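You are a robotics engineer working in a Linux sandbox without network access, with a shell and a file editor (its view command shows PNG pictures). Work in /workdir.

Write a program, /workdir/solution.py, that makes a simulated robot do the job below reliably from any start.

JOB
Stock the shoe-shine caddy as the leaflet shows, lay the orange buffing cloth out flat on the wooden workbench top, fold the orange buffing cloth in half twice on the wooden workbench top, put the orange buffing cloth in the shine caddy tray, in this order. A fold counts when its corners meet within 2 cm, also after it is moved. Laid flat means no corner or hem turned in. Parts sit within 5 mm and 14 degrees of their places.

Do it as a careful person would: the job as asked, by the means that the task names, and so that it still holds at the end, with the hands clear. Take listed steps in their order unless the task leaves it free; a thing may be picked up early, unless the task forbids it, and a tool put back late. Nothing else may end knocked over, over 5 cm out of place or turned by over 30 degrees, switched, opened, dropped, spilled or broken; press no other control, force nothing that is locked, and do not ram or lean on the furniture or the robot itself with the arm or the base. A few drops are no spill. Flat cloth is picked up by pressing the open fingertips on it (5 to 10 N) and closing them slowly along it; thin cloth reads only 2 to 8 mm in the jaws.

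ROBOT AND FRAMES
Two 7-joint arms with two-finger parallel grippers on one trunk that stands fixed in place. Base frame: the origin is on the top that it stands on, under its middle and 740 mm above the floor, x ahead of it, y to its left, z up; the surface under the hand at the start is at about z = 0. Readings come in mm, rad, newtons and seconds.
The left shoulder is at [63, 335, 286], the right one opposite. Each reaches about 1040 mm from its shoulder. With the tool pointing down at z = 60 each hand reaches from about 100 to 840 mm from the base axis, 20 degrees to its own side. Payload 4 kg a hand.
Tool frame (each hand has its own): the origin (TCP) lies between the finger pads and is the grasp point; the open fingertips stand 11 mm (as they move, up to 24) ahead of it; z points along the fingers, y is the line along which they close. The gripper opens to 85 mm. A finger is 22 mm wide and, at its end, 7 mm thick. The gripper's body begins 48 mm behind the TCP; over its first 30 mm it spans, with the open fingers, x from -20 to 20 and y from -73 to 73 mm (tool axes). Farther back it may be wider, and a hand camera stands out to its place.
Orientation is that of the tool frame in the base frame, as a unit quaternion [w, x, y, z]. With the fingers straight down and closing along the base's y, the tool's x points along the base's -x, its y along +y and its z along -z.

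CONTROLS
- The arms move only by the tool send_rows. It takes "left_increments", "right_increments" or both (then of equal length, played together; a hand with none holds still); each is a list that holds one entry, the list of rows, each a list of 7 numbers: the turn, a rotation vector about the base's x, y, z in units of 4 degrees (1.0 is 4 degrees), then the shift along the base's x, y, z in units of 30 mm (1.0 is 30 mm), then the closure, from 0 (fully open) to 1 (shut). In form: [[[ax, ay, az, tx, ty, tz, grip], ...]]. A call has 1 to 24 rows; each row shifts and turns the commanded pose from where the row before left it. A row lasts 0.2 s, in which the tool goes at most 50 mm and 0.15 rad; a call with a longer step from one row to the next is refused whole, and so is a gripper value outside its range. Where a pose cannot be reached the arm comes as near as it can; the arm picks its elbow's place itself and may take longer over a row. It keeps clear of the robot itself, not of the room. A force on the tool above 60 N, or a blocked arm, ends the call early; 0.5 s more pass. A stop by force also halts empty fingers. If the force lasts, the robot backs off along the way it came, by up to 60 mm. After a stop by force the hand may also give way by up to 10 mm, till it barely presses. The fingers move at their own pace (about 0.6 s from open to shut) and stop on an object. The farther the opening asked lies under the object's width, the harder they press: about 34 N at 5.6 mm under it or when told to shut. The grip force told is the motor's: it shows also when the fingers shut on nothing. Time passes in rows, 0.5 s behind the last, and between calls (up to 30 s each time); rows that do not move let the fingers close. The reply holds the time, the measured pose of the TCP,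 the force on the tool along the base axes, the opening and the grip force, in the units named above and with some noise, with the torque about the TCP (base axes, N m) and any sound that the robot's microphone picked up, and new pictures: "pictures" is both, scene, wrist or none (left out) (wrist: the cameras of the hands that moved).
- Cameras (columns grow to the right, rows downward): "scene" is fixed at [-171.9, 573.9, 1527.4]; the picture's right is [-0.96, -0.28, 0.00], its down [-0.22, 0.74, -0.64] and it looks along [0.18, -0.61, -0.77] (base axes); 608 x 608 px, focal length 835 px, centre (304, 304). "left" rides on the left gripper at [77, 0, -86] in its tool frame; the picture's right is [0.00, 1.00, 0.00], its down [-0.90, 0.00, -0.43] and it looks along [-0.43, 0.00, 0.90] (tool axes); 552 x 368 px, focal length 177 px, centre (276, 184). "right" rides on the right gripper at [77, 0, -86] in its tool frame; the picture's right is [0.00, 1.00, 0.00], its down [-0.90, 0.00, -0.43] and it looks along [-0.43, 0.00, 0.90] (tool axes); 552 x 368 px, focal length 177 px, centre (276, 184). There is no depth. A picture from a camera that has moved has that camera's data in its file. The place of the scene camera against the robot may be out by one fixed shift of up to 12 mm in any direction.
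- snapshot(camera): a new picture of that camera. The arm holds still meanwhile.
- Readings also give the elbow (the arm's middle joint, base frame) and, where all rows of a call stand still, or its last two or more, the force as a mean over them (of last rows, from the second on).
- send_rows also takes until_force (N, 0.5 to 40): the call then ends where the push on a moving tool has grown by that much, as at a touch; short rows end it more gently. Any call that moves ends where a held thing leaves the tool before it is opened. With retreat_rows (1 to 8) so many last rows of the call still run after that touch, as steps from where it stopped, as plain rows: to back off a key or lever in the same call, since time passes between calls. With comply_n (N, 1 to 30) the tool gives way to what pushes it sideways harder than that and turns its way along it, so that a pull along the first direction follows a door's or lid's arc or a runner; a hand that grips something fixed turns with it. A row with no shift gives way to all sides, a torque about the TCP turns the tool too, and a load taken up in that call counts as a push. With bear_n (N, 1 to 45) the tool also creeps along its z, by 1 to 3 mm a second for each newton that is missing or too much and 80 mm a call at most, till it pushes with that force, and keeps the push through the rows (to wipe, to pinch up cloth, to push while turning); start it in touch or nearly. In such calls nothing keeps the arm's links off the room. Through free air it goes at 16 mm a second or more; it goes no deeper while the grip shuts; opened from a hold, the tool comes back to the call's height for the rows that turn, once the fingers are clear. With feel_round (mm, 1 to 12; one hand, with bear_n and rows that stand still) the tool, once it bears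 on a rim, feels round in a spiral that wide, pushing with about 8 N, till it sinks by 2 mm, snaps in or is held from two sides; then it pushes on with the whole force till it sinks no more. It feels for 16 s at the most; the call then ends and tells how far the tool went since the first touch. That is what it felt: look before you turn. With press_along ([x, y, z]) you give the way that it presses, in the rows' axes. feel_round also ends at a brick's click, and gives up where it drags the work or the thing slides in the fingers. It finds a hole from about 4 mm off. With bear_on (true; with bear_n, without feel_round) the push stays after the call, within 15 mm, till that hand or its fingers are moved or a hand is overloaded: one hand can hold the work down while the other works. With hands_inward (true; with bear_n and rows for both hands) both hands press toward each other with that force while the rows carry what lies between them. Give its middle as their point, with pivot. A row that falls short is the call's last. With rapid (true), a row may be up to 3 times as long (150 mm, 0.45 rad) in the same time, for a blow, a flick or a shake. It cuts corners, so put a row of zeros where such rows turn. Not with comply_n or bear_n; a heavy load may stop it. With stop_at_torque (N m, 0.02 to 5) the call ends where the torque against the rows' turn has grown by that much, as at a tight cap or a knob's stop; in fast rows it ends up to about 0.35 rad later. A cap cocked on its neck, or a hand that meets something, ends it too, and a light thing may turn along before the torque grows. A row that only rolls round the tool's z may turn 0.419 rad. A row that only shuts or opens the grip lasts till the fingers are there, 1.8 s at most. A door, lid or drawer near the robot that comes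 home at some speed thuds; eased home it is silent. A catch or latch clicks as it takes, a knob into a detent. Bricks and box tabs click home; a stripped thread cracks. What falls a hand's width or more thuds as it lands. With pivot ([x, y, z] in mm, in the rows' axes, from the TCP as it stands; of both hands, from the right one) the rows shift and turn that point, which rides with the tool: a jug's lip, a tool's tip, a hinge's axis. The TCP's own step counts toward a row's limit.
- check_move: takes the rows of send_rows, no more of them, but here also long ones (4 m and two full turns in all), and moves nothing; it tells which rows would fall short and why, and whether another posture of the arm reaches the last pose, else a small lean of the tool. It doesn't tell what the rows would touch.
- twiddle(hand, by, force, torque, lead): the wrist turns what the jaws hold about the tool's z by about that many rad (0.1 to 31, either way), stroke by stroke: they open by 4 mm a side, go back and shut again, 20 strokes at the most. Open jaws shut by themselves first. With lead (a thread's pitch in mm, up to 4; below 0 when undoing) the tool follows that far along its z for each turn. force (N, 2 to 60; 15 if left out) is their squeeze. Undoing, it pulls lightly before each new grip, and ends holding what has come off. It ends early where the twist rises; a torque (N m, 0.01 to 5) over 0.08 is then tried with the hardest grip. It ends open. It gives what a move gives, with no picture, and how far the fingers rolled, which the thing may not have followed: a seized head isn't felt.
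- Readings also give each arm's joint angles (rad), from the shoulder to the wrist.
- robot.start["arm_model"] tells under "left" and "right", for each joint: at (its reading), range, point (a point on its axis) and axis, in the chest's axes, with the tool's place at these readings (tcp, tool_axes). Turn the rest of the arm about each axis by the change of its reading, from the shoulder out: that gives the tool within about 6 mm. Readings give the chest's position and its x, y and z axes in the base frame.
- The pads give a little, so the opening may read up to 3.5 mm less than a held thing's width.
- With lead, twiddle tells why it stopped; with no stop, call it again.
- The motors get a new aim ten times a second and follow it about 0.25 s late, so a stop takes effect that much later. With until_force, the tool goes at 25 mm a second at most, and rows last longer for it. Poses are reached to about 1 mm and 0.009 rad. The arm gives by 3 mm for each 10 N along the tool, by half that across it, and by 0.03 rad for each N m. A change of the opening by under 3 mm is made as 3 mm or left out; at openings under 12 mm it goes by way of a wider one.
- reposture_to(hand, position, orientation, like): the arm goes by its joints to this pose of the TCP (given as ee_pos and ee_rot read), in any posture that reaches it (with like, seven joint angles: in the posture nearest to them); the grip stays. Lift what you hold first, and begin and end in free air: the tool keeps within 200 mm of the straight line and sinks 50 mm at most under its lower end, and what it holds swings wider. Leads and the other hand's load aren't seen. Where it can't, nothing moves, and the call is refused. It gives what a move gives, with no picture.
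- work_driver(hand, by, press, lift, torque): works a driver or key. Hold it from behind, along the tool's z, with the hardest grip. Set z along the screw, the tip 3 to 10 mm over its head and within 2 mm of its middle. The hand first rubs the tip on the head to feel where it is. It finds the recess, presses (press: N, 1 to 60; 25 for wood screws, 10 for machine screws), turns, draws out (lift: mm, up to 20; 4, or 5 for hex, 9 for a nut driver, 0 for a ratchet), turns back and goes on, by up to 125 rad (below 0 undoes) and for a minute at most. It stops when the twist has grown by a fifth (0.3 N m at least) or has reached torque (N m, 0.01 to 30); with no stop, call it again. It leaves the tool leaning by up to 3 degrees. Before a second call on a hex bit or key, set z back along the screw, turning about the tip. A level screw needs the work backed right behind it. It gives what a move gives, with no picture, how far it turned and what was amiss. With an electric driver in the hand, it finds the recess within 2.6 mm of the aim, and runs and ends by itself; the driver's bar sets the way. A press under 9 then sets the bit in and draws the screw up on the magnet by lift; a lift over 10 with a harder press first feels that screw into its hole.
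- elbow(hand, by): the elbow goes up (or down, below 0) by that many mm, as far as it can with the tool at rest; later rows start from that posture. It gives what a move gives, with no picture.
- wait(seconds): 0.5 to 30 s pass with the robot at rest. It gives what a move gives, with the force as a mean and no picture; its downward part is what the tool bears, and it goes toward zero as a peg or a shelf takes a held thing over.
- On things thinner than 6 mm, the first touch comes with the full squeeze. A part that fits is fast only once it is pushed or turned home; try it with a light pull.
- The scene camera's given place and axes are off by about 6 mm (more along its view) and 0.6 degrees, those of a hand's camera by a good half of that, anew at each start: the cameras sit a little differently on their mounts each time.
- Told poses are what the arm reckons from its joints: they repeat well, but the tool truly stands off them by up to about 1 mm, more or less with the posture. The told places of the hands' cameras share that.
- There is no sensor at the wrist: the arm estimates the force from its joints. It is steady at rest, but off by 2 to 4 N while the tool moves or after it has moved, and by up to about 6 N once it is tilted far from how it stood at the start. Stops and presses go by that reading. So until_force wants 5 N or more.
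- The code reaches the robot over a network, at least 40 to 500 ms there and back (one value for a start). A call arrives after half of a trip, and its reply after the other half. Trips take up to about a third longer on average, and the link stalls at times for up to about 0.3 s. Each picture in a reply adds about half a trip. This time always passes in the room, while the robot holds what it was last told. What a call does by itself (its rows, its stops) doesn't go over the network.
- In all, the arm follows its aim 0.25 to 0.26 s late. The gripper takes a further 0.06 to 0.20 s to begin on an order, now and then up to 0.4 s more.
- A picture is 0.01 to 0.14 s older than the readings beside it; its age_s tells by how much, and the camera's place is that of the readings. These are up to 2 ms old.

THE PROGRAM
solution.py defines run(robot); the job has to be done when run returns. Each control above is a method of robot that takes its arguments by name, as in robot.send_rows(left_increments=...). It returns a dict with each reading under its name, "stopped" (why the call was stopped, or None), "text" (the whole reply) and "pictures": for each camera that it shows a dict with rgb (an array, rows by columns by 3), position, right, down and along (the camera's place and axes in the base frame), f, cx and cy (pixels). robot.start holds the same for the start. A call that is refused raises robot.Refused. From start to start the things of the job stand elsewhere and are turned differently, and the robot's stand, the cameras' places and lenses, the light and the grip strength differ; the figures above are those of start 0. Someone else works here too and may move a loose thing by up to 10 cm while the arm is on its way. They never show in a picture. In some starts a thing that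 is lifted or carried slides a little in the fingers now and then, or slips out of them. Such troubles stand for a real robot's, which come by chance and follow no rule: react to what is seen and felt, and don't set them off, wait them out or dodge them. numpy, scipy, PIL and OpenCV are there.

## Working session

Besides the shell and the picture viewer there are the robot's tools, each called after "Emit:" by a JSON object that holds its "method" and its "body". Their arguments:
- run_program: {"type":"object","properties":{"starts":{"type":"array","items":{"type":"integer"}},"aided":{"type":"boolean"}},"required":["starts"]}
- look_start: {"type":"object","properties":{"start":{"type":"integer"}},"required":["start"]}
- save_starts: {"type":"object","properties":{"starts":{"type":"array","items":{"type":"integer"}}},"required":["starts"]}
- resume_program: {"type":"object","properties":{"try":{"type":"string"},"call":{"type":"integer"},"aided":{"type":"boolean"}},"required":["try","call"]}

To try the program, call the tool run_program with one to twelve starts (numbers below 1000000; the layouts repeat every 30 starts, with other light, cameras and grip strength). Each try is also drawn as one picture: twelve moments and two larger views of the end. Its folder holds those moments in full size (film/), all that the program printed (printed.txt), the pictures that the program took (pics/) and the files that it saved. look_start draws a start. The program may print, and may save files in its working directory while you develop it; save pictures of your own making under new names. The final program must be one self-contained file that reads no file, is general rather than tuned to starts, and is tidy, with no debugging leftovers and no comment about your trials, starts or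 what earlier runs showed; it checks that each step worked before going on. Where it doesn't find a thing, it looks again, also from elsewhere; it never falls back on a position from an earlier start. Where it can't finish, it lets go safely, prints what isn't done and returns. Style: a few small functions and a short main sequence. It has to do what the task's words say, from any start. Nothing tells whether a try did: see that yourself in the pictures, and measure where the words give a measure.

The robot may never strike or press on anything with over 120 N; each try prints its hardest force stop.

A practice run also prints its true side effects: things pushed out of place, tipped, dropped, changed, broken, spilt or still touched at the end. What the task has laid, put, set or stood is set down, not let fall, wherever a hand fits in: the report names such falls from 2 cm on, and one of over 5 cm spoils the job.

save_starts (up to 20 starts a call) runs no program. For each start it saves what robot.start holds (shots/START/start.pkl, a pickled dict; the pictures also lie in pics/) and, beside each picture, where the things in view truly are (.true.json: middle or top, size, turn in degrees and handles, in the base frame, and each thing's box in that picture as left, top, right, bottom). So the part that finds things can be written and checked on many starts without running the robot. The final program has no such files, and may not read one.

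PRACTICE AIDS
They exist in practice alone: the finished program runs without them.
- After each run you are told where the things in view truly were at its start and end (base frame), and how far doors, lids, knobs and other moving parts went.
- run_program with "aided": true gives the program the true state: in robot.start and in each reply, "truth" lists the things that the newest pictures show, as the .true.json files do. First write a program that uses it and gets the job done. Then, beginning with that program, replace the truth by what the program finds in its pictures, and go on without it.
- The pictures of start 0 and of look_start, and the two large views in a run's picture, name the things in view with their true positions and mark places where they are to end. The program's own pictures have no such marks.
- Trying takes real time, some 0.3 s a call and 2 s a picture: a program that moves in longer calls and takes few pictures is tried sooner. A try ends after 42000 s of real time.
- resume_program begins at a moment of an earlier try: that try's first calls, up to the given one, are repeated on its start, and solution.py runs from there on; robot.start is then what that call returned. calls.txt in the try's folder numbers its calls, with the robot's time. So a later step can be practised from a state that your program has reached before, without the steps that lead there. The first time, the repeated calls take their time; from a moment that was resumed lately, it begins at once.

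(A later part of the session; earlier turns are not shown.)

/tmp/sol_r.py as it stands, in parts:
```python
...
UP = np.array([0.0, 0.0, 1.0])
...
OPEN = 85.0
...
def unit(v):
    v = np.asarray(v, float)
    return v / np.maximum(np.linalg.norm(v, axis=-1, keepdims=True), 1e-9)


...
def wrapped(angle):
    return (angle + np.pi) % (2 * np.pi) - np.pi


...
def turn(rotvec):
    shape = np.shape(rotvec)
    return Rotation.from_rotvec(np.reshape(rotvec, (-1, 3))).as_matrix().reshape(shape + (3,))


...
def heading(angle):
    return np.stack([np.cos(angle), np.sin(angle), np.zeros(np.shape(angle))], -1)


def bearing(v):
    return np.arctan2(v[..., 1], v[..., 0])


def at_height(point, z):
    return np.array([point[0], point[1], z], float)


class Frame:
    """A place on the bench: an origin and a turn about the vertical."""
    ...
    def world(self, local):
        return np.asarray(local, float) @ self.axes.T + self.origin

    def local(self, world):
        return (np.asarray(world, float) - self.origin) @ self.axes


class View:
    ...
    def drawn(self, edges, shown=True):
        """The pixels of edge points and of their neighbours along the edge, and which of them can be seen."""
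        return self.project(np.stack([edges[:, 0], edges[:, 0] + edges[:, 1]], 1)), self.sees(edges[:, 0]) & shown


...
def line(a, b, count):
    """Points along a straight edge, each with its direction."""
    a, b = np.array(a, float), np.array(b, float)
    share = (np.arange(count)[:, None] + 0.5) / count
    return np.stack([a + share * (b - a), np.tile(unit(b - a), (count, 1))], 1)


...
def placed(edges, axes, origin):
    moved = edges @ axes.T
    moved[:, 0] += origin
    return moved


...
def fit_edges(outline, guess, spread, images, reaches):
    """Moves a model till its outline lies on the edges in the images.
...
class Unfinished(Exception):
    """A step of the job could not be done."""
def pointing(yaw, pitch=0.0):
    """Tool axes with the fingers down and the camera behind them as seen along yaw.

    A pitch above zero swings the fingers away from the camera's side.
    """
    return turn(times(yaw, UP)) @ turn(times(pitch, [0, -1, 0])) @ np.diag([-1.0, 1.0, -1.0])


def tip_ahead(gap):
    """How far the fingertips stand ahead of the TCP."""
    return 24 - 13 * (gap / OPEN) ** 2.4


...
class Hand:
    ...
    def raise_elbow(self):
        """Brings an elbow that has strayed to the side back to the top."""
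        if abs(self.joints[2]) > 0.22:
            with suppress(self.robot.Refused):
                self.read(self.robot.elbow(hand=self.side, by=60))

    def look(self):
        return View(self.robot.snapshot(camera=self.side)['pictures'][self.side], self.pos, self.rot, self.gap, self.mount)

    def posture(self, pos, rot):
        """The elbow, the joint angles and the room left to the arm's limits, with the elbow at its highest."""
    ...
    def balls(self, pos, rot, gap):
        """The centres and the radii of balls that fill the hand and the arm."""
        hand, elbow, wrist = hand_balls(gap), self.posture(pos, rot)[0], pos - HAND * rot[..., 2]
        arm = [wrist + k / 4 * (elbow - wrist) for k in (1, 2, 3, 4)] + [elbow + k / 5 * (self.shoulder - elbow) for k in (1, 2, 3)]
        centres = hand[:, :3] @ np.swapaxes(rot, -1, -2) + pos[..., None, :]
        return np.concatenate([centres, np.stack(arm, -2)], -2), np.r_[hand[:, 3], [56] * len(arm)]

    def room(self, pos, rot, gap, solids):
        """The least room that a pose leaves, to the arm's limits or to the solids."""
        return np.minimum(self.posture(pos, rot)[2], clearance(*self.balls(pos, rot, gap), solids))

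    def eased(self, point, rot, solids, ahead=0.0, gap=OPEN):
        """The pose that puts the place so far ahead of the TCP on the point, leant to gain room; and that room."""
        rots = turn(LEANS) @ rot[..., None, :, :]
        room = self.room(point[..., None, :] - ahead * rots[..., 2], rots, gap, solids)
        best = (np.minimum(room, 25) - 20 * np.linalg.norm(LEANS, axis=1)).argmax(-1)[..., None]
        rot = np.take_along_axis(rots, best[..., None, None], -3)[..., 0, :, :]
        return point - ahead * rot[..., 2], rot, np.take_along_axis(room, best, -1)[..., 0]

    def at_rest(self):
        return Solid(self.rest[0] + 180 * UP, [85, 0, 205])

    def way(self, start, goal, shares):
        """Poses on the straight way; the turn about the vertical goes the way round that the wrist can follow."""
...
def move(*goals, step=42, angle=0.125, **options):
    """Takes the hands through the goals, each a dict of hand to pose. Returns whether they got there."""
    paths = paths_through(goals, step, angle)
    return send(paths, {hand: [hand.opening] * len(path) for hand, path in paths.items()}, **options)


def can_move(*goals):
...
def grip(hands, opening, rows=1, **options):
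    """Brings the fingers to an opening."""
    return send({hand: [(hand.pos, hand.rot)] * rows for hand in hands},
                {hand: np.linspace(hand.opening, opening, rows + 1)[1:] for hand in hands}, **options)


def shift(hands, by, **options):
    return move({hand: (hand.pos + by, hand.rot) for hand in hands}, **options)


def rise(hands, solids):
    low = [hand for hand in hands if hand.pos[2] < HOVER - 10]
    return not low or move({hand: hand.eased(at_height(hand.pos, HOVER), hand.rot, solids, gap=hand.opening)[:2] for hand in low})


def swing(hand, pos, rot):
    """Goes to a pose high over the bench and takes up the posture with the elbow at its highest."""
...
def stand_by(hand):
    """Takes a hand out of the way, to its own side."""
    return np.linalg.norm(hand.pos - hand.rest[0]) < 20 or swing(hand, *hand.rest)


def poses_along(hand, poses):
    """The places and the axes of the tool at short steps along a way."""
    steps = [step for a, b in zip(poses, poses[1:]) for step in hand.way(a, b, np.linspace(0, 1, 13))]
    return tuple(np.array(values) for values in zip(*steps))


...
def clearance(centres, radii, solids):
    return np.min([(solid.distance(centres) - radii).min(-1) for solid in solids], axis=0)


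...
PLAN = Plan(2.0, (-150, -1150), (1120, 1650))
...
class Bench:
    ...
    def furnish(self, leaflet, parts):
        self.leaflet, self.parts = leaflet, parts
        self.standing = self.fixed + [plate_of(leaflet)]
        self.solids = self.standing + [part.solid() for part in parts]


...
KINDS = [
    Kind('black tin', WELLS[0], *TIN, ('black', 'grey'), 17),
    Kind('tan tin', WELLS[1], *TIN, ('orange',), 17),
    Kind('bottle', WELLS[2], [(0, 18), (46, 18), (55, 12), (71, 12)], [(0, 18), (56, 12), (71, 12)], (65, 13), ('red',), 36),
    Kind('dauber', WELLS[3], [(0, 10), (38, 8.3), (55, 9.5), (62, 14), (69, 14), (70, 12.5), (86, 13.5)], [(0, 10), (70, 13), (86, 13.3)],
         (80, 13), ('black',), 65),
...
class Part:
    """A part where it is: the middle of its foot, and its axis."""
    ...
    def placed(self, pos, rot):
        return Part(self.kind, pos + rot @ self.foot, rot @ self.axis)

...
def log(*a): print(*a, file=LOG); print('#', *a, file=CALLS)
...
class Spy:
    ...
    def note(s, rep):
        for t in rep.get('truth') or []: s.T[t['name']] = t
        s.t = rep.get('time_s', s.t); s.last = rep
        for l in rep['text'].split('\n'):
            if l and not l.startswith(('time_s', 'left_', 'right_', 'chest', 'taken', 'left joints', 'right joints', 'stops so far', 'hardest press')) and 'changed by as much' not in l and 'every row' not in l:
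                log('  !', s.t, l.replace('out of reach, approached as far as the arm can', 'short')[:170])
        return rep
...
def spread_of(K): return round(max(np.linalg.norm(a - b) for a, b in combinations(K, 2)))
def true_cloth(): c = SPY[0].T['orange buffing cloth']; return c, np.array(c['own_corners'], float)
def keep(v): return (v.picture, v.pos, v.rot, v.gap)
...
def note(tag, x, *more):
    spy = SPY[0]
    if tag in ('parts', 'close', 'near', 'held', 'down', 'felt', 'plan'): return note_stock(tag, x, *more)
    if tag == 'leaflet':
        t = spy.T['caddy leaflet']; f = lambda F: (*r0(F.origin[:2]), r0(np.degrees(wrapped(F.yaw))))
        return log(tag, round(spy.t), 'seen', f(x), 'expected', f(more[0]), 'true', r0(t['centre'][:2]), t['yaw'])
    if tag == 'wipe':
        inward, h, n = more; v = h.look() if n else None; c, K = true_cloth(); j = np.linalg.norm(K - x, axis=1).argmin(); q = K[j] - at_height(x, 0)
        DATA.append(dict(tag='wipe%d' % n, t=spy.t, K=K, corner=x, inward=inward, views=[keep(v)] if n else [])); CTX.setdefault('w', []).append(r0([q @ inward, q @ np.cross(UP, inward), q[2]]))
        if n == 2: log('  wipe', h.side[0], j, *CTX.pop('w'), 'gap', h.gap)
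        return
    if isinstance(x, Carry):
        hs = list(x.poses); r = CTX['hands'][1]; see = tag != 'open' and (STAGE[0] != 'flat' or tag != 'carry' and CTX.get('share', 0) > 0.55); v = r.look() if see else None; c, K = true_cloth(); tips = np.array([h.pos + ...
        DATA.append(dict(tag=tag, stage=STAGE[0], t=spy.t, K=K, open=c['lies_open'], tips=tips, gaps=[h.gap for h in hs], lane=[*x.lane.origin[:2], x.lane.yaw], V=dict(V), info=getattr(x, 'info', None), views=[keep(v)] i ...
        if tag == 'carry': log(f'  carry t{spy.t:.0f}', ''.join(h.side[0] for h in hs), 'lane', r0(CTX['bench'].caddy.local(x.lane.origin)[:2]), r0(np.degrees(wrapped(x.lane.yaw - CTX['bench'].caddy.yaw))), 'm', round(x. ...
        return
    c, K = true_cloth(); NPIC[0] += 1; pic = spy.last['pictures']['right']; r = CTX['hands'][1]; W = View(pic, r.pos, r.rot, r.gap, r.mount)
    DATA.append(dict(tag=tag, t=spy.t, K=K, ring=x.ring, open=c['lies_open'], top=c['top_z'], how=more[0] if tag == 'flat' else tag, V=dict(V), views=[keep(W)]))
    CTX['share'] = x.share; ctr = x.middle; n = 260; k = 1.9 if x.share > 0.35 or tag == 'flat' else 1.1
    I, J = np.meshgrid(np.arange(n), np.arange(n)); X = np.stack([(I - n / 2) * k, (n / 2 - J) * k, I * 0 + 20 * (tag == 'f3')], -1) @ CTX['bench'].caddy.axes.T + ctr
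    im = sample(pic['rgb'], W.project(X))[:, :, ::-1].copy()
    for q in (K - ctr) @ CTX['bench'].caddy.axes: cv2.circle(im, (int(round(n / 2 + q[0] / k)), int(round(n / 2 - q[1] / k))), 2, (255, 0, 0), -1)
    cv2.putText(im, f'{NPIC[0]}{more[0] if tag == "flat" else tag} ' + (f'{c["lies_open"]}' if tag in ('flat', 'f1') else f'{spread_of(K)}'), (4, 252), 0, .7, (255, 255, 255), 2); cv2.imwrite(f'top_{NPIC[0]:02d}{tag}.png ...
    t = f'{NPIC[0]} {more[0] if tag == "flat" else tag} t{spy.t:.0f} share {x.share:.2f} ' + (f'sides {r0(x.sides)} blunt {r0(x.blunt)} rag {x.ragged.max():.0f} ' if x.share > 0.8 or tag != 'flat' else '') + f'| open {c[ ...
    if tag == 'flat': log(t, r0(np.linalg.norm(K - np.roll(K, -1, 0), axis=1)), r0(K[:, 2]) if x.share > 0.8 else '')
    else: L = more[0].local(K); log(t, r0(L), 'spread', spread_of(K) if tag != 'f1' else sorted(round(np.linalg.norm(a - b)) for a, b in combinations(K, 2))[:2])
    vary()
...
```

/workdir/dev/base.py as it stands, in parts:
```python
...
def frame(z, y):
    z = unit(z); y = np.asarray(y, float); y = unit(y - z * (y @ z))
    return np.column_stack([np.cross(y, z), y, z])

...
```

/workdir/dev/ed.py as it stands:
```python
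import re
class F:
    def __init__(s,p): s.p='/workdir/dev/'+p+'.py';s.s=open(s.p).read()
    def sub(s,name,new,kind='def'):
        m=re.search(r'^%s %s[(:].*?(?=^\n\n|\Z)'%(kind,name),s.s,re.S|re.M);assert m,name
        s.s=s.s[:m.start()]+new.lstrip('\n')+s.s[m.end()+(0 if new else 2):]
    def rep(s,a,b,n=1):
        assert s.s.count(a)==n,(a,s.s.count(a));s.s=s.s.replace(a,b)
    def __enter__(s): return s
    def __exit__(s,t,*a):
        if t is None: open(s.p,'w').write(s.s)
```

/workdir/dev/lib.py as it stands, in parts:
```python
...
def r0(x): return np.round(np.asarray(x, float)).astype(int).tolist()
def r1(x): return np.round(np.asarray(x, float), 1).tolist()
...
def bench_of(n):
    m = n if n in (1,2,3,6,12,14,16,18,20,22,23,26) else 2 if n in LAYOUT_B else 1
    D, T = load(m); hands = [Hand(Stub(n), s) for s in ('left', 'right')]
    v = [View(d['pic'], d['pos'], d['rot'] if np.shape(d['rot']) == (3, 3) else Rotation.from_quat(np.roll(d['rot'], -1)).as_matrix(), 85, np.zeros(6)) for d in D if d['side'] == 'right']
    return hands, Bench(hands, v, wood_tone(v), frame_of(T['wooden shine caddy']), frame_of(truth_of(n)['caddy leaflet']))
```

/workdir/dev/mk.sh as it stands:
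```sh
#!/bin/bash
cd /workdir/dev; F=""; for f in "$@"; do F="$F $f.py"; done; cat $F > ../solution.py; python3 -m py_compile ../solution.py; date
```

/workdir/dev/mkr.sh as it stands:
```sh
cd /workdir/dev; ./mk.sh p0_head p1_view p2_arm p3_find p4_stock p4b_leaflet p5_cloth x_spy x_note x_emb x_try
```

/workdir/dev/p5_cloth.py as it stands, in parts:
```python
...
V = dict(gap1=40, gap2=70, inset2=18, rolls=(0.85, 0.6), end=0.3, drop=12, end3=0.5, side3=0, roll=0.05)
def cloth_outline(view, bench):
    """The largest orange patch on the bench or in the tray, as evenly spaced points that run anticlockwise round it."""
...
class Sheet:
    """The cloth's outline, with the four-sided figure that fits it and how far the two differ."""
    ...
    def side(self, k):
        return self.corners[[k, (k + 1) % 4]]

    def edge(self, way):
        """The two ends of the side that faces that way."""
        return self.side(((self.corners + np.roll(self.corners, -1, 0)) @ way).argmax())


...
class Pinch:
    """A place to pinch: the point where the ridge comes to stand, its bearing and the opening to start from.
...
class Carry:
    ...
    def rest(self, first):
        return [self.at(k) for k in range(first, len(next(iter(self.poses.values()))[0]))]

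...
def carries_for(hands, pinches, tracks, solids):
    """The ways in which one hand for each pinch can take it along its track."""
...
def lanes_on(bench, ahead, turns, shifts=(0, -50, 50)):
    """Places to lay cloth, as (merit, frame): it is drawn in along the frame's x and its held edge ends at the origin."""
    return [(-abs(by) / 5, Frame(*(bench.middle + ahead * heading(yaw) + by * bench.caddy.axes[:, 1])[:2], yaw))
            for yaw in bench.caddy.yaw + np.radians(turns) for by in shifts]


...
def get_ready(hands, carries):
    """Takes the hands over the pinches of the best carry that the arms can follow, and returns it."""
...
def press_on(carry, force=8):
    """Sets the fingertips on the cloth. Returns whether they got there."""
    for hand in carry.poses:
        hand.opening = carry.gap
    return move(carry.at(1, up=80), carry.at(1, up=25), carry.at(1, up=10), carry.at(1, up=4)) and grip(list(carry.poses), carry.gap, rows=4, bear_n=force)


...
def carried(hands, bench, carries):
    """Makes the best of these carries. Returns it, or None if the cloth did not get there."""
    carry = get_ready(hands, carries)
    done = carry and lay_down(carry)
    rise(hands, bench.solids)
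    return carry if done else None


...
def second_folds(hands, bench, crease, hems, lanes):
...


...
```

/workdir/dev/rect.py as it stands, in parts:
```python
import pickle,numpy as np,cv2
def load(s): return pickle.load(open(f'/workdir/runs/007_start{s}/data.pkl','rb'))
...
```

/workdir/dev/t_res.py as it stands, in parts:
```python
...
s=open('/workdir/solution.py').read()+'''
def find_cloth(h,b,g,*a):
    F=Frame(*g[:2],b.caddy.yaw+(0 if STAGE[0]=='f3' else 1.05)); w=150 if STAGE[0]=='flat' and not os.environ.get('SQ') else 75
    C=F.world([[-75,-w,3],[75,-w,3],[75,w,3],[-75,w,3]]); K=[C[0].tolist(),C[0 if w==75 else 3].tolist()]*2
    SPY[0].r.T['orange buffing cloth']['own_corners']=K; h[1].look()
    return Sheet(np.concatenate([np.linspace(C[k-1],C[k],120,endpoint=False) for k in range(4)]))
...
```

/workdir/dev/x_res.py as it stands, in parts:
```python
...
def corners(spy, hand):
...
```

View /workdir/view/a.jpg

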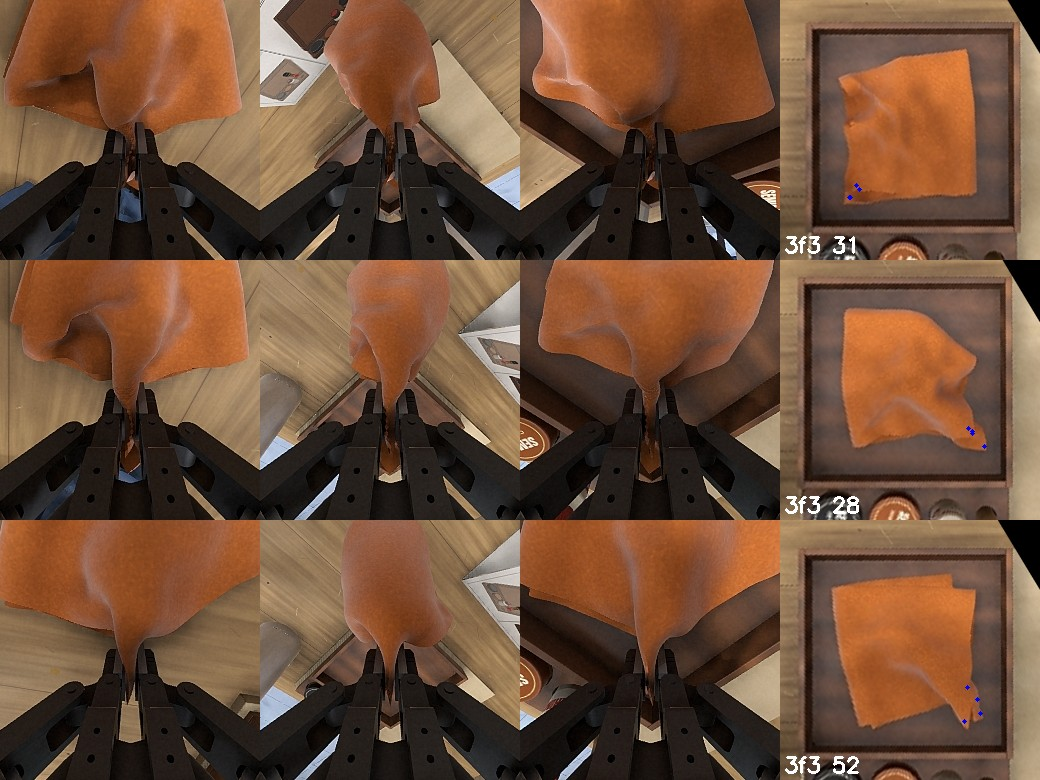

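```bash
cd /workdir/dev && sed -n 1,60p p3_find.py && cat p4b_leaflet.py && grep -n "def survey" -A32 p4_stock.py
```

```text
# ---------------------------------------------------------------- the bench, the caddy and the leaflet

ANY = (-9, 9)
COLOURS = {  # ranges of the four tones, counted from those of the bench's wood
    'wood': [(-0.07, 0.08), (-0.1, 0.13), ANY, ANY],
    'brown': [(-0.08, 0.22), ANY, ANY, (0.08, 9)],
    'orange': [(0.14, 9), (-0.17, 9), ANY, ANY],
    'red': [(0.28, 9), (-9, -0.1), ANY, ANY],
    'black': [(-9, -0.04), ANY, (-9, -0.45), ANY],
    'grey': [(-9, -0.13), (-9, -0.18), ANY, ANY],
    'white': [(-0.3, -0.11), (-0.45, -0.21), (-0.3, 9), ANY],
    'blue': [(-9, -0.3), (-9, -0.45), (-9, -0.35), ANY],
}
WELLS = np.array([[-74, -110.4, 18.7], [-10.5, -110.4, 18.7], [44, -110.4, 18.7], [87, -110.4, 18.7]])
WELL_RADII, BLOCK_TOP, RIM = (27.9, 27.9, 18.9, 10.9), 28.0, 44.0
LEAFLET = np.array([[-210, -96, 0], [210, -96, 0], [210, 57, 265], [-210, 57, 265]])


class Plan:
    """The bench seen from above, as a grid."""

    def __init__(self, cell, corner, size):
        self.cell, self.corner = cell, np.array(corner[:2], float)
        rows, columns = np.mgrid[:int(size[1] / cell), :int(size[0] / cell)]
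        self.points = self.place(np.stack([columns, rows], -1))

    def place(self, pixels):
        xy = self.corner + np.asarray(pixels, float) * self.cell
        return np.concatenate([xy, np.full_like(xy[..., :1], 3.0)], -1)

    def at(self, grid, points):
        return sample(grid.astype(np.float32, copy=False), (points[..., :2] - self.corner) / self.cell)


PLAN = Plan(2.0, (-150, -1150), (1120, 1650))


def wood_tone(views):
    pixels = np.concatenate([view.tones[view.free > 0] for view in views])
    red, yellow = pixels[:, 0], pixels[:, 1]
    return np.median(pixels[(red > 0.1) & (red < 0.4) & (yellow > 0.28) & (yellow > 1.35 * red)], axis=0)


def coloured(view, wood, *names):
    """For each pixel, from 0 to 1, how well it has one of these colours."""
    tone, ranges = view.tones - wood, np.array([COLOURS[name] for name in names], np.float32)
    inside = np.max([np.minimum(tone - bounds[:, 0], bounds[:, 1] - tone).min(-1) for bounds in ranges], axis=0)
    return np.clip(0.5 + inside / 0.06, 0, 1) * view.free


def pooled(views, images, points, least=1):
    """The images' mean value at each point, over the views that see it."""
    return sum(view.at(image, points) for view, image in zip(views, images)) / np.maximum(
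        sum(view.at(view.free, points) for view in views), least)


def largest_patch(mask):
    labels, count = ndimage.label(mask)


# ---------------------------------------------------------------- making room

def look_for_leaflet(hands, bench, guess):
    """Brings the leaflet's place up to date."""
    stand_by(hands[0])
    views = []
    for u in (-120, 60, -330, 200):
        views.append(look_from(hands[1], guess.world([u, -150, 400]), guess.yaw - np.pi / 2, bench.fixed, high=True))
        leaflet = find_leaflet(views, bench.wood, bench.caddy.yaw)
        if leaflet:
            note('leaflet', leaflet, guess, views)
            return bench.furnish(leaflet, bench.parts)
    raise Unfinished('the leaflet is not to be seen')


def slides_of(hands, start, goal, solids):
    """The ways to set a hand's fingertips on an end of the leaflet's foot and slide it, the farthest first.

    Each is the hand, the leaflet's places on the way and the hand's poses there.
    """
    angle = wrapped(goal.yaw - start.yaw)
    angle *= abs(angle) > 0.25 or np.linalg.norm(goal.origin - start.origin) > 100  # a short slide hardly turns it
    states = np.linspace([*start.origin[:2], start.yaw], [*goal.origin[:2], start.yaw + angle], 21)
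    places, found = [Frame(*state) for state in states], []
    for (hand, idle), (end, yaw), pitch in product((hands, hands[::-1]), ((-1, 0), (1, np.pi)), (0.4, 0.6)):
        rot = pointing(yaw, pitch)
        pos = [end * 195, 40, 2 + 11 * np.sin(pitch)] - tip_ahead(64) * rot[:, 2]
        poses = [(place.world(pos), place.axes @ rot) for place in places]
        rooms = list(takewhile(lambda room: room > 6, (hand.room(*pose, 64, solids + [idle.at_rest(), plate_of(place)])
                                                       for place, pose in zip(places, poses))))
        if len(rooms) > 2:
            found.append((len(rooms) + min(min(rooms), 15) / 15 - 2 * pitch, hand, places[:len(rooms)], poses[:len(rooms)]))
    return [slide[1:] for slide in sorted(found, key=lambda slide: -slide[0])]


def slide_leaflet(hands, bench, goal, within):
    """Slides the leaflet by its foot to the goal, in as many goes as that takes."""
    place = bench.leaflet
    for _ in range(6):
        look_for_leaflet(hands, bench, place)
        if np.linalg.norm(bench.leaflet.origin - goal.origin) < within and abs(wrapped(bench.leaflet.yaw - goal.yaw)) < 0.3:
            return
        for hand, places, poses in slides_of(hands, bench.leaflet, goal, bench.fixed):
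            (pos, rot), hand.opening = poses[0], 64
            stand_by(hands[hand is hands[0]])
            if travel(hand, (pos + rot @ [12, 0, -100], rot), bench.solids, high=True) and can_move({hand: poses[0]}, {hand: poses[-1]}):
                break
        else:
            break
        if move({hand: (pos + 4 * UP, rot)}, step=12) and grip([hand], 64, rows=5, bear_n=13, press_along=[0, 0, -1]):
            place, (end, turned) = places[-1], poses[-1]
            move({hand: (at_height(end, hand.pos[2]), turned)}, step=18)
        grip([hand], 70)
        for way in (12 * UP, hand.rot @ [6, 0, -50], hand.rot @ [6, 0, -50]):
            shift([hand], way, step=14)
        rise([hand], bench.fixed + [plate_of(place)])
    raise Unfinished('the leaflet cannot be slid to its place')
10:def survey(hands):
11-    """Looks the bench over, finds what stands on it and calibrates the right hand's camera."""
12-    hand, solids, views = hands[1], robot_solids(hands), []
13-    move({hand: hand.eased(at_height(hand.pos, 400), hand.rot, solids)[:2] for hand in hands})
14-    stand_by(hands[0])
15-    for x, y, yaw in ((300, -620, 1.6), (300, -250, 3.1), (230, -100, 3.1), (480, -420, 2.4), (150, -700, 2.2), (330, 0, 3.8)):
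16-        views.append(look_from(hand, np.array([x, y, 430.0]), yaw, solids, high=True))
17-        wood = wood_tone(views)
18-        caddy = len(views) > 2 and find_caddy(views, wood)
19-        leaflet = caddy and find_leaflet(views, wood, caddy.yaw)
20-        if leaflet:
21-            break
22-    else:
23-        raise Unfinished('the caddy and the leaflet are not both to be seen')
24-    solids = Bench(hands, views, wood, caddy, leaflet).solids
25-    near = [look_from(hand, caddy.world(place), caddy.yaw + turned, solids, high=turned > 4)
26-            for place, turned in (((30, -70, 190), 4.5), ((60, -110, 160), 3.1), ((20, -130, 180), 1.8), ((170, -20, 260), 3.1))]
27-    hand.mount, caddy, quality = calibrate(near, caddy)
28-    if quality < 0.3:
29-        raise Unfinished('the wells of the caddy are not to be made out')
30-    for view in views:
31-        view.remount(hand.mount)
32-    return Bench(hands, views, wood, caddy, find_leaflet(views, wood, caddy.yaw) or leaflet)
33-
34-
35-def note_parts(bench, views, near=None):
36-    """Brings the places of the loose parts up to date from these views. Returns the parts that are seen."""
37-    placed, found = [part for part in bench.parts if seated(part, bench.caddy)], []
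38-    for kind in KINDS:
39-        if kind not in [part.kind for part in placed]:
40-            found += filter(None, [find_part(kind, views, bench, placed + found, near)])
41-    note('close' if near is not None else 'parts', found, views)
42-    bench.furnish(bench.leaflet, found + [part for part in bench.parts if part.kind not in [new.kind for new in found]])
```

View /workdir/start0/pics/000_scene.png

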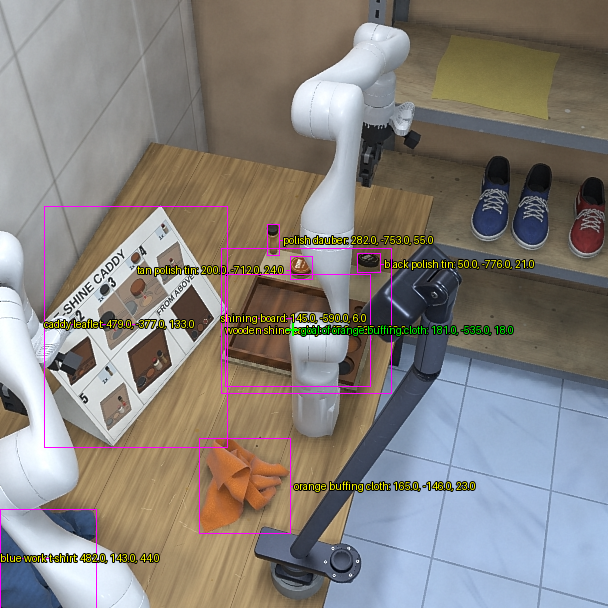

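```bash
cd /workdir/dev && python3 - <<'EOF'
from ed import F
with F('p3_find') as f:
    f.rep("near - 230", "near - 480")
    f.rep("        self.furnish(leaflet, [])\n", """        self.furnish(leaflet, [])
        lanes = caddy.world([[(u, v, 5) for v in np.arange(near, near + 400, 20)] for u in range(-150, -500, -4)])
        widest = clearance(lanes, 0, self.fixed).argmax()
        self.brink = Frame(*lanes[widest, 0, :2], caddy.yaw - np.pi / 2)
        self.top |= np.linalg.norm(PLAN.points - self.brink.origin, axis=-1) < 120
""")
with F('p5_cloth') as f:
    f.rep("    firm = np.any(track[2])\n", "    firm = len(track) > 2\n")
    f.rep("(pinch.point[None] + 60 * UP, [0], [0 * UP])", "(pinch.point[None] + 60 * UP, [0])")
    f.rep("shares * turned, leans))", "shares * turned, leans)[:2 + leans.any()])")
    f.sub('stowings', '''
def slides(hands, bench, tip, out, overhang):
    """The ways to press on the folded cloth and slide it till this tip, which points that way, is over the bench's edge."""
    brink, pinch = bench.brink, Pinch(tip - 82 * out, bearing(out) + np.pi / 2, 50, level=4)
    start, end = brink.local(pinch.point), [overhang - 82, 0, pinch.point[2]]
    via = [np.clip(start[0] + 100, -280, max(start[0], -130)), 0, end[2]]
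    points = brink.world(np.r_[np.linspace(start, via, 4)[1:], np.linspace(via, end, 4)[1:]])
    turns = wrapped(brink.yaw - bearing(out)) * np.minimum(np.arange(1, 7) / 3, 1)
    return carries_for(hands, [pinch], [(points, turns, 0 * points)], bench.solids)


def slide(carry):
    (hand, (pos, rot)), = carry.poses.items()
    if press_on(carry, 7):
        for place, axes in zip(pos[2:], rot[2:]):
            move({hand: (at_height(place, hand.pos[2]), axes)}, step=14, angle=0.06, bear_n=6)
    shift([hand], 30 * UP, step=10)


def over(frame, along, aside, z, roll, facing):
    """The pose with the fingertips at that place of the frame, closing along its x and rolled to point back along it."""
    rot = turn(roll * frame.axes[:, 1]) @ pointing(frame.yaw + facing * np.pi / 2)
    return frame.world([along, aside, z]) - tip_ahead(0) * rot[:, 2], rot


TAKING = [(50, 0, 240, 0.1), (90, 0, 90, 0.8), (70, 0, 20, 1.15), (7, 0, 5, 1.15)]
LIFTING = [(0, 0, 50, 1.0), (-50, 0, 150, 0.5), (-90, 0, 290, 0), (-300, 0, 300, 0)]
STOWING = [(-250, -40, 235, 0.5), (-190, -30, 200, 0.7), (-110, -8, 120, 0.85), (-25, 0, 48, 0.9), (0, 0, 29, 0.9)]
''')
EOF
cat > t_why.py <<'EOF'
from lib import *
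for n in (1, 2):
    hands, b = bench_of(n); b.furnish(Frame(*b.caddy.world([170, 345, 0])[:2], b.caddy.yaw), [Part(k, b.caddy.world(k.well), UP) for k in KINDS]); h = hands[1]
    hands[0].rest = np.array([230., 170, 430]), pointing(1.5); print('brink', r1(b.caddy.local(b.brink.origin)), 'left rest', r0(hands[0].room(*hands[0].rest, 85, b.solids)), r1(hands[0].posture(*hands[0].rest)[1]))
    for a in range(-180, 180, 30):
        out = heading(b.caddy.yaw + np.radians(a)); c = slides(hands, b, b.middle + 105 * out, out, 42)
        print(a, [(list(x.poses)[0].side[0], r0(x.merit)) for x in sorted(c, key=lambda c: -c.merit)][:4], end=' ')
    print(); S = b.solids + [hands[0].at_rest()]; yaw = b.caddy.yaw + np.radians(135); L = Frame(*(b.caddy.world([0, 36, 0]) + 66 * heading(yaw))[:2], yaw)
    for f in (1, -1):
        W = [over(b.brink, *r, f) for r in TAKING + LIFTING] + [over(L, *r, f) for r in STOWING]; P, R = (np.array(x) for x in zip(*W)); e, q, lim = h.posture(P, R)
        C = np.array([clearance(*h.balls(P, R, 20), [s]) for s in S])
        print(f, 'lim', r0(lim), 'clear', r0(C.min(0)), r0(C.argmin(0)), 'path', r0(h.room(*poses_along(h, W), 20, S).reshape(-1, 13).min(1))); print('  q1', r1(q[:, 0]), 'q5', r1(q[:, 4]), 'q6', r1(q[:, 5]), 'q7', r1(q[:, 6]))
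EOF
python3 t_why.py | sed 's/, /,/g'
```

```text
brink [-370.0,-209.0,0.0] left rest 40 [-0.8,-0.2,0.0,1.6,0.0,1.7,-0.9]
-180 [('l',29),('l',23)] -150 [('l',29),('l',23)] -120 [('l',29),('l',23)] -90 [('l',29),('l',23)] -60 [('l',29),('l',23)] -30 [('l',29),('l',23)] 0 [('l',29),('l',23)] 30 [('l',29),('l',23)] 60 [('l',29),('l',11)] 90 [('l',29)] 120 [] 150 [('l',29),('l',10)] 
1 lim [61,98,70,99,113,84,17,44,76,69,43,93,114] clear [50,40,49,52,43,39,49,56,58,56,42,21,-4] [2,4,8,4,4,2,4,4,4,4,4,13,13] path [40,40,49,43,39,17,15,15,56,41,21,-4]
  q1 [2.5,2.8,2.8,2.8,2.8,2.5,1.8,0.8,-1.1,-0.7,-0.2,0.0,0.1] q5 [0.0,0.0,0.1,0.1,0.1,0.0,0.0,-0.0,0.3,0.6,0.6,0.4,0.4] q6 [1.2,1.4,1.6,1.4,1.3,1.1,1.4,1.4,0.9,1.0,1.0,1.0,1.0] q7 [-0.9,-1.2,-1.2,-1.3,-1.2,-0.9,-0.2,0.8,0.2,-0.5,-1.1,-1.2,-1.2]
-1 lim [61,98,70,99,113,84,17,44,23,60,43,93,114] clear [58,40,49,52,43,54,49,56,58,56,42,21,-4] [4,4,8,4,4,4,4,4,4,4,4,13,13] path [40,40,49,43,40,17,15,15,23,41,21,-4]
  q1 [2.5,2.8,2.8,2.8,2.8,2.5,1.8,0.8,-1.1,-0.7,-0.2,0.0,0.1] q5 [0.0,0.0,0.1,0.1,0.1,0.0,0.0,-0.0,0.3,0.6,0.6,0.4,0.4] q6 [1.2,1.4,1.6,1.4,1.3,1.1,1.4,1.4,0.9,1.0,1.0,1.0,1.0] q7 [2.3,2.0,1.9,1.9,1.9,2.3,2.9,-2.3,-2.9,2.7,2.0,1.9,1.9]
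brink [-242.0,-203.6,0.0] left rest -44 [-0.8,-0.2,0.0,1.6,-0.0,1.7,-0.9]
-180 [('r',-14)] -150 [('r',12)] -120 [('r',18)] -90 [('r',21)] -60 [('r',23)] -30 [('r',23)] 0 [('r',23)] 30 [('r',23)] 60 [('r',21)] 90 [('r',20)] 120 [] 150 [] 
1 lim [59,100,73,101,115,80,11,46,137,136,144,147,156] clear [58,40,49,52,43,54,49,56,44,44,40,21,-4] [4,4,8,4,4,4,4,4,4,4,4,13,13] path [40,40,49,43,40,11,11,44,44,40,21,-4]
  q1 [-1.7,-2.0,-2.0,-2.0,-2.0,-1.7,-0.9,0.0,-0.5,-0.3,0.0,0.3,0.3] q5 [-0.0,-0.0,-0.1,-0.1,-0.1,-0.0,0.0,0.0,0.2,0.7,1.0,1.0,0.9] q6 [1.2,1.4,1.6,1.4,1.3,1.1,1.4,1.4,1.0,0.9,0.9,1.0,1.0] q7 [-2.3,-2.0,-1.9,-1.9,-1.9,-2.3,-3.0,2.3,0.5,-0.1,-0.9,-1.1,-1.2]
-1 lim [59,100,73,101,115,80,17,46,66,0,114,147,156] clear [58,40,49,52,43,54,49,56,44,44,40,21,-4] [4,4,8,4,4,4,4,4,4,4,4,13,13] path [40,40,49,43,40,17,16,44,0,0,21,-4]
  q1 [-1.7,-2.0,-2.0,-2.0,-2.0,-1.7,-0.9,0.0,-0.5,-0.3,0.0,0.3,0.3] q5 [-0.0,-0.0,-0.1,-0.1,-0.1,-0.0,0.0,0.0,0.2,0.7,1.0,1.0,0.9] q6 [1.2,1.4,1.6,1.4,1.3,1.1,1.4,1.4,1.0,0.9,0.9,1.0,1.0] q7 [0.8,1.1,1.2,1.3,1.2,0.9,0.2,-0.8,-2.6,3.0,2.3,2.0,2.0]
```

```bash
cd /workdir/dev && python3 - <<'EOF'
from ed import F
with F('p3_find') as f:
    f.rep("""        lanes = caddy.world([[(u, v, 5) for v in np.arange(near, near + 400, 20)] for u in range(-150, -500, -4)])
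        widest = clearance(lanes, 0, self.fixed).argmax()
        self.brink = Frame(*lanes[widest, 0, :2], caddy.yaw - np.pi / 2)
        self.top |= np.linalg.norm(PLAN.points - self.brink.origin, axis=-1) < 120
""", """        self.find_brink(near)

    def find_brink(self, near):
        \"\"\"Finds where the widest free way leads to the bench's front edge; the brink's x points off the bench.\"\"\"
        ways = self.caddy.world([[(u, v, 5) for v in np.arange(near, near + 400, 20)] for u in range(-150, -500, -4)])
        self.brink = Frame(*ways[clearance(ways, 0, self.fixed).argmax(), 0, :2], self.caddy.yaw - np.pi / 2)
        self.top |= np.linalg.norm(PLAN.points - self.brink.origin, axis=-1) < 120
""")
with F('p5_cloth') as f:
    f.sub('find_cloth', '''
def look_down(hands, bench, point, height):
    left, right = hands
    out = unit((point - right.shoulder) * [1, 1, 0])
    stand_by(left)
    swing(right, *right.eased(at_height(point - 60 * out, height), pointing(bearing(-out)), bench.solids + [left.at_rest()])[:2])
    return right.look()


def find_cloth(hands, bench, guess, height=440):
    """Looks down on the cloth from over its middle."""
    others = [bench.middle + bench.caddy.axes @ [u, v, 0] for u, v in ((0, 0), (0, -200), (300, -200))]
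    for _ in range(6):
        ring = cloth_outline(look_down(hands, bench, guess, height), bench)
        if ring is not None and np.linalg.norm((ring.mean(0) - guess)[:2]) < 70:
            return Sheet(ring)
        if ring is None and not others:
            break
        guess = others.pop(0) if ring is None else ring.mean(0)
    raise Unfinished('the cloth is not to be seen')


def measure_brink(hands, bench):
    """Gives the left hand a resting place well away from the brink, and measures the bench's edge there from close by."""
    left, brink = hands[0], bench.brink
    rests = [(at_height(left.shoulder + 320 * heading(angle), 430), pointing(angle + 2.17)) for angle in np.radians([-90, -60, -30])]
    left.rest = max(rests, key=lambda rest: 20 * min(left.room(*rest, OPEN, bench.solids), 10) + min(
        np.linalg.norm((rest[0] - place)[:2]) for place in (brink.origin, bench.middle)))
    view, edge = look_down(hands, bench, brink.world([-70, 0, 0]), 330), line([0, -80, 0], [0, 80, 0], 40)
    (by,), quality = fit_edges(lambda x: [view.drawn(placed(edge, brink.axes, brink.world([x[0], 0, 0])))], [0], [20], [view.edges], (9, 4, 2))
    note('brink', bench.caddy.local(brink.world([by, 0, 0])), quality)
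    bench.brink = Frame(*brink.world([by, 0, 0])[:2], brink.yaw)
''')
    f.rep("LIFTING = [(0, 0, 50, 1.0), (-50, 0, 150, 0.5), (-90, 0, 290, 0), (-300, 0, 300, 0)]", "LIFTING = [(0, 0, 50, 1.0), (-45, 0, 160, 0.5)]")
    f.rep("(-25, 0, 48, 0.9), (0, 0, 29, 0.9)]\n", '''(-25, 0, 48, 0.85), (0, 0, 29, 0.85)]


def stowing_way(hand, bench, lane, laying, facing):
    """The poses that take the cloth up from the brink, round the arm's own shoulder and down along the lane."""
    first, last = (bearing(place - hand.shoulder) for place in (bench.brink.world([-80, 0, 0]), lane.world(laying[0][:3])))
    arc = [over(Frame(*hand.shoulder[:2], angle), 215, 0, 340, 0, facing) for angle in np.linspace(first, last, 5)[:-1]]
    return [over(bench.brink, *row, facing) for row in LIFTING] + arc + [over(lane, *row, facing) for row in laying]
''')
    f.rep("STOWING = [", "STOWING = [(-270, -45, 340, 0.3), ")
with F('x_note') as f:
    f.rep("    if tag == 'leaflet':", "    if tag == 'brink': return log(tag, r1(x), r1(more))\n    if tag == 'leaflet':")
EOF
cat > x_try.py <<'EOF'
def rec(name, hs, lane, tag='laid'):
    v = CTX['hands'][1].look(); c = np.mean([h.pos + 24 * h.rot[:, 2] for h in hs], 0); K = true_cloth()[1]; L = (K - c * [1, 1, 0]) @ lane.axes
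    DATA.append(dict(tag=tag, stage=name, K=K, views=[keep(v)])); log(name, 'z', round(c[2]), r0(L), 'xy', spread_of(K[:, :2]), spread_of(K), [h.gap for h in hs])
def trial(spy, hands, bench):
    bench.find_brink(-207); measure_brink(hands, bench); B = bench.brink; h = hands[1]
    sheet = find_cloth(hands, bench, bench.middle, 330); note('f1', sheet, bench.caddy)
    K = true_cloth()[1]; x = -unit(at_height(K.mean(0) - sheet.middle, 0)); STAGE[0] = 'f2'; V.update(end=0.6)
    lane = carried(hands, bench, second_folds(hands, bench, sheet.edge(x), sheet.edge(-x), lanes_on(bench, 45, range(0, 360, 30), (0, -60)))).lane
    sheet = find_cloth(hands, bench, lane.world([-45, 0, 0]), 310); note('f2', sheet, lane); STAGE[0] = 'f3'
    tip = sheet.corners[np.linalg.norm(sheet.corners - true_cloth()[1].mean(0), axis=1).argmin()]
    carry = get_ready(hands, slides(hands, bench, tip, unit(tip - sheet.middle), 42)); log('slide', [x.side for x in carry.poses], r0(np.degrees(wrapped(B.yaw - bearing(tip - sheet.middle)))))
    slide(carry); rise(hands, bench.solids)
    sheet = find_cloth(hands, bench, B.world([-60, 0, 0]), 310); note('f2', sheet, B); tip = B.local(sheet.corners[(sheet.corners @ B.axes[:, 0]).argmax()]); log('tip', r0(tip))
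    B = bench.brink = Frame(*B.world([0, tip[1], 0])[:2], B.yaw); f = 1; h.opening = 60
    yaw = bench.caddy.yaw + np.radians(135); L = Frame(*(bench.caddy.world([0, 36, 0]) + 54 * heading(yaw))[:2], yaw)
    take = [{h: over(B, *r, f)} for r in TAKING]; way = [{h: p} for p in stowing_way(h, bench, L, STOWING, f)]
    log('ready', swing(h, *take[0][h]), can_move(*take[1:], *way), move(*take[1:3], step=24)); rec('before', [h], B)
    for d in (10, 17, 24, 35):
        move({h: over(B, max(tip[0] - d, 7), 0, 5, 1.15, f)}, step=8); grip([h], 0, 6); grip([h], 0, 2); rec('d%d' % d, [h], B)
        if d < 35: grip([h], 50, 3)
    move(*way[:3], step=20); rec('up', [h], B); move(*way[3:8], step=28); h.raise_elbow(); move(*[way[7]] * 6); rec('hang', [h], L)
    move(*way[8:], step=16); rec('laid', [h], L)
    grip([h], 20, 3); shift([h], -h.rot[:, 2] * 50, step=8); rise(hands, bench.solids)
    sheet = find_cloth(hands, bench, bench.caddy.world([0, 36, 0]), 310); note('f3', sheet, L)
EOF
sed -i 's/W = \[over(b.brink.*STOWING\];/W = [over(b.brink, *r, f) for r in TAKING] + stowing_way(h, b, L, STOWING, f);/; s/+ 66 \*/+ 54 */; s/range(-180, 180, 30)/()/' t_why.py; python3 t_why.py | sed 's/, /,/g' | grep -v "^$"; ./mkr.sh && cd .. && python3 dev/t_res.py 2>&1 | tail -16
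```

```text
brink [-370.0,-209.0,0.0] left rest 40 [-0.8,-0.2,0.0,1.6,0.0,1.7,-0.9]
1 lim [61,98,70,99,113,92,32,32,32,32,74,77,68,37,76,96] clear [50,40,49,52,43,40,54,54,54,54,58,58,56,42,25,4] [2,4,8,4,4,2,4,4,4,4,4,4,4,4,10,13] path [40,40,49,43,40,28,25,25,25,32,58,56,36,25,4]
  q1 [2.5,2.8,2.8,2.8,2.8,2.5,1.8,1.0,0.1,-0.7,-1.4,-1.1,-0.7,-0.3,-0.0,0.0] q5 [0.0,0.0,0.1,0.1,0.1,0.0,0.0,-0.0,0.0,0.0,0.0,0.3,0.6,0.7,0.5,0.4] q6 [1.2,1.4,1.6,1.4,1.3,1.1,1.5,1.5,1.5,1.5,1.3,0.9,1.0,1.0,0.9,0.9] q7 [-0.9,-1.2,-1.2,-1.3,-1.2,-0.9,-1.6,-1.6,-1.6,-1.6,0.7,0.3,-0.5,-1.1,-1.2,-1.2]
-1 lim [61,98,70,99,113,92,32,32,32,32,74,29,56,37,76,96] clear [58,40,49,52,43,54,54,54,54,54,58,58,56,42,25,4] [4,4,8,4,4,4,4,4,4,4,4,4,4,4,10,13] path [40,40,49,43,40,32,25,25,25,32,29,29,36,25,4]
  q1 [2.5,2.8,2.8,2.8,2.8,2.5,1.8,1.0,0.1,-0.7,-1.4,-1.1,-0.7,-0.3,-0.0,0.0] q5 [0.0,0.0,0.1,0.1,0.1,0.0,0.0,-0.0,0.0,0.0,0.0,0.3,0.6,0.7,0.5,0.4] q6 [1.2,1.4,1.6,1.4,1.3,1.1,1.5,1.5,1.5,1.5,1.3,0.9,1.0,1.0,0.9,0.9] q7 [2.3,2.0,1.9,1.9,1.9,2.2,1.6,1.6,1.6,1.6,-2.4,-2.9,2.7,2.0,1.9,1.9]
brink [-242.0,-203.6,0.0] left rest -44 [-0.8,-0.2,0.0,1.6,-0.0,1.7,-0.9]
1 lim [59,100,73,101,115,88,32,32,32,32,83,139,137,144,141,148] clear [58,40,49,52,43,54,53,53,53,53,42,44,44,40,25,4] [4,4,8,4,4,4,4,4,4,4,4,4,4,4,10,13] path [40,40,49,43,40,32,32,32,32,32,42,44,40,25,4]
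  q1 [-1.7,-2.0,-2.0,-2.0,-2.0,-1.7,-1.0,-0.9,-0.9,-0.8,-0.7,-0.5,-0.3,-0.0,0.2,0.3] q5 [-0.0,-0.0,-0.1,-0.1,-0.1,-0.0,-0.0,0.0,0.0,-0.0,0.0,0.2,0.7,1.1,1.0,0.9] q6 [1.2,1.4,1.6,1.4,1.3,1.1,1.5,1.5,1.5,1.5,1.4,0.9,0.9,0.9,0.9,0.9] q7 [-2.3,-2.0,-1.9,-1.9,-1.9,-2.3,-1.6,-1.6,-1.6,-1.6,0.8,0.6,-0.1,-0.9,-1.1,-1.1]
-1 lim [59,100,73,101,115,88,32,32,32,32,83,70,-3,114,141,148] clear [58,40,49,52,43,54,53,53,53,53,42,44,44,40,25,4] [4,4,8,4,4,4,4,4,4,4,4,4,4,4,10,13] path [40,40,49,43,40,32,32,32,32,32,42,-3,-3,25,4]
  q1 [-1.7,-2.0,-2.0,-2.0,-2.0,-1.7,-1.0,-0.9,-0.9,-0.8,-0.7,-0.5,-0.3,-0.0,0.2,0.3] q5 [-0.0,-0.0,-0.1,-0.1,-0.1,-0.0,-0.0,0.0,0.0,-0.0,0.0,0.2,0.7,1.1,1.0,0.9] q6 [1.2,1.4,1.6,1.4,1.3,1.1,1.5,1.5,1.5,1.5,1.4,0.9,0.9,0.9,0.9,0.9] q7 [0.8,1.1,1.2,1.3,1.2,0.9,1.6,1.6,1.6,1.6,-2.3,-2.6,3.1,2.3,2.0,2.0]
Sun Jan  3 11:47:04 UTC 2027
  carry t8 lr lane [-373, 291] -180 m 92 gaps [3.0, 3.0]
2 f2 t15 share 0.24 sides [150, 150, 150, 150] blunt [0, 0, 0, 0] rag 0 | open 0.23 top 70
slide ['left'] -15
3 f2 t27 share 0.24 sides [150, 150, 150, 150] blunt [0, 0, 0, 0] rag 0 | open 0.23 top 70
tip [15, 75, 3]
ready True True True
before z 20 [[-55, -150, 3], [-55, -150, 3], [-55, -150, 3], [-55, -150, 3]] xy 0 0 [np.fl
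d10 z 5 [[8, -150, 3], [8, -150, 3], [8, -150, 3], [8, -150, 3]] xy 0 0 [3.0]
d17 z 5 [[8, -150, 3], [8, -150, 3], [8, -150, 3], [8, -150, 3]] xy 0 0 [3.0]
d24 z 5 [[8, -150, 3], [8, -150, 3], [8, -150, 3], [8, -150, 3]] xy 0 0 [3.0]
d35 z 5 [[8, -150, 3], [8, -150, 3], [8, -150, 3], [8, -150, 3]] xy 0 0 [3.0]
up z 340 [[50, -42, 3], [50, -42, 3], [50, -42, 3], [50, -42, 3]] xy 0 0 [3.0]
hang z 235 [[331, 534, 3], [331, 534, 3], [331, 534, 3], [331, 534, 3]] xy 0 0 [3.0]
laid z 29 [[81, 494, 3], [81, 494, 3], [81, 494, 3], [81, 494, 3]] xy 0 0 [3.0]
4 f3 t53 share 0.24 sides [150, 150, 150, 150] blunt [0, 0, 0, 0] rag 0 | open 0.23 top 70
```

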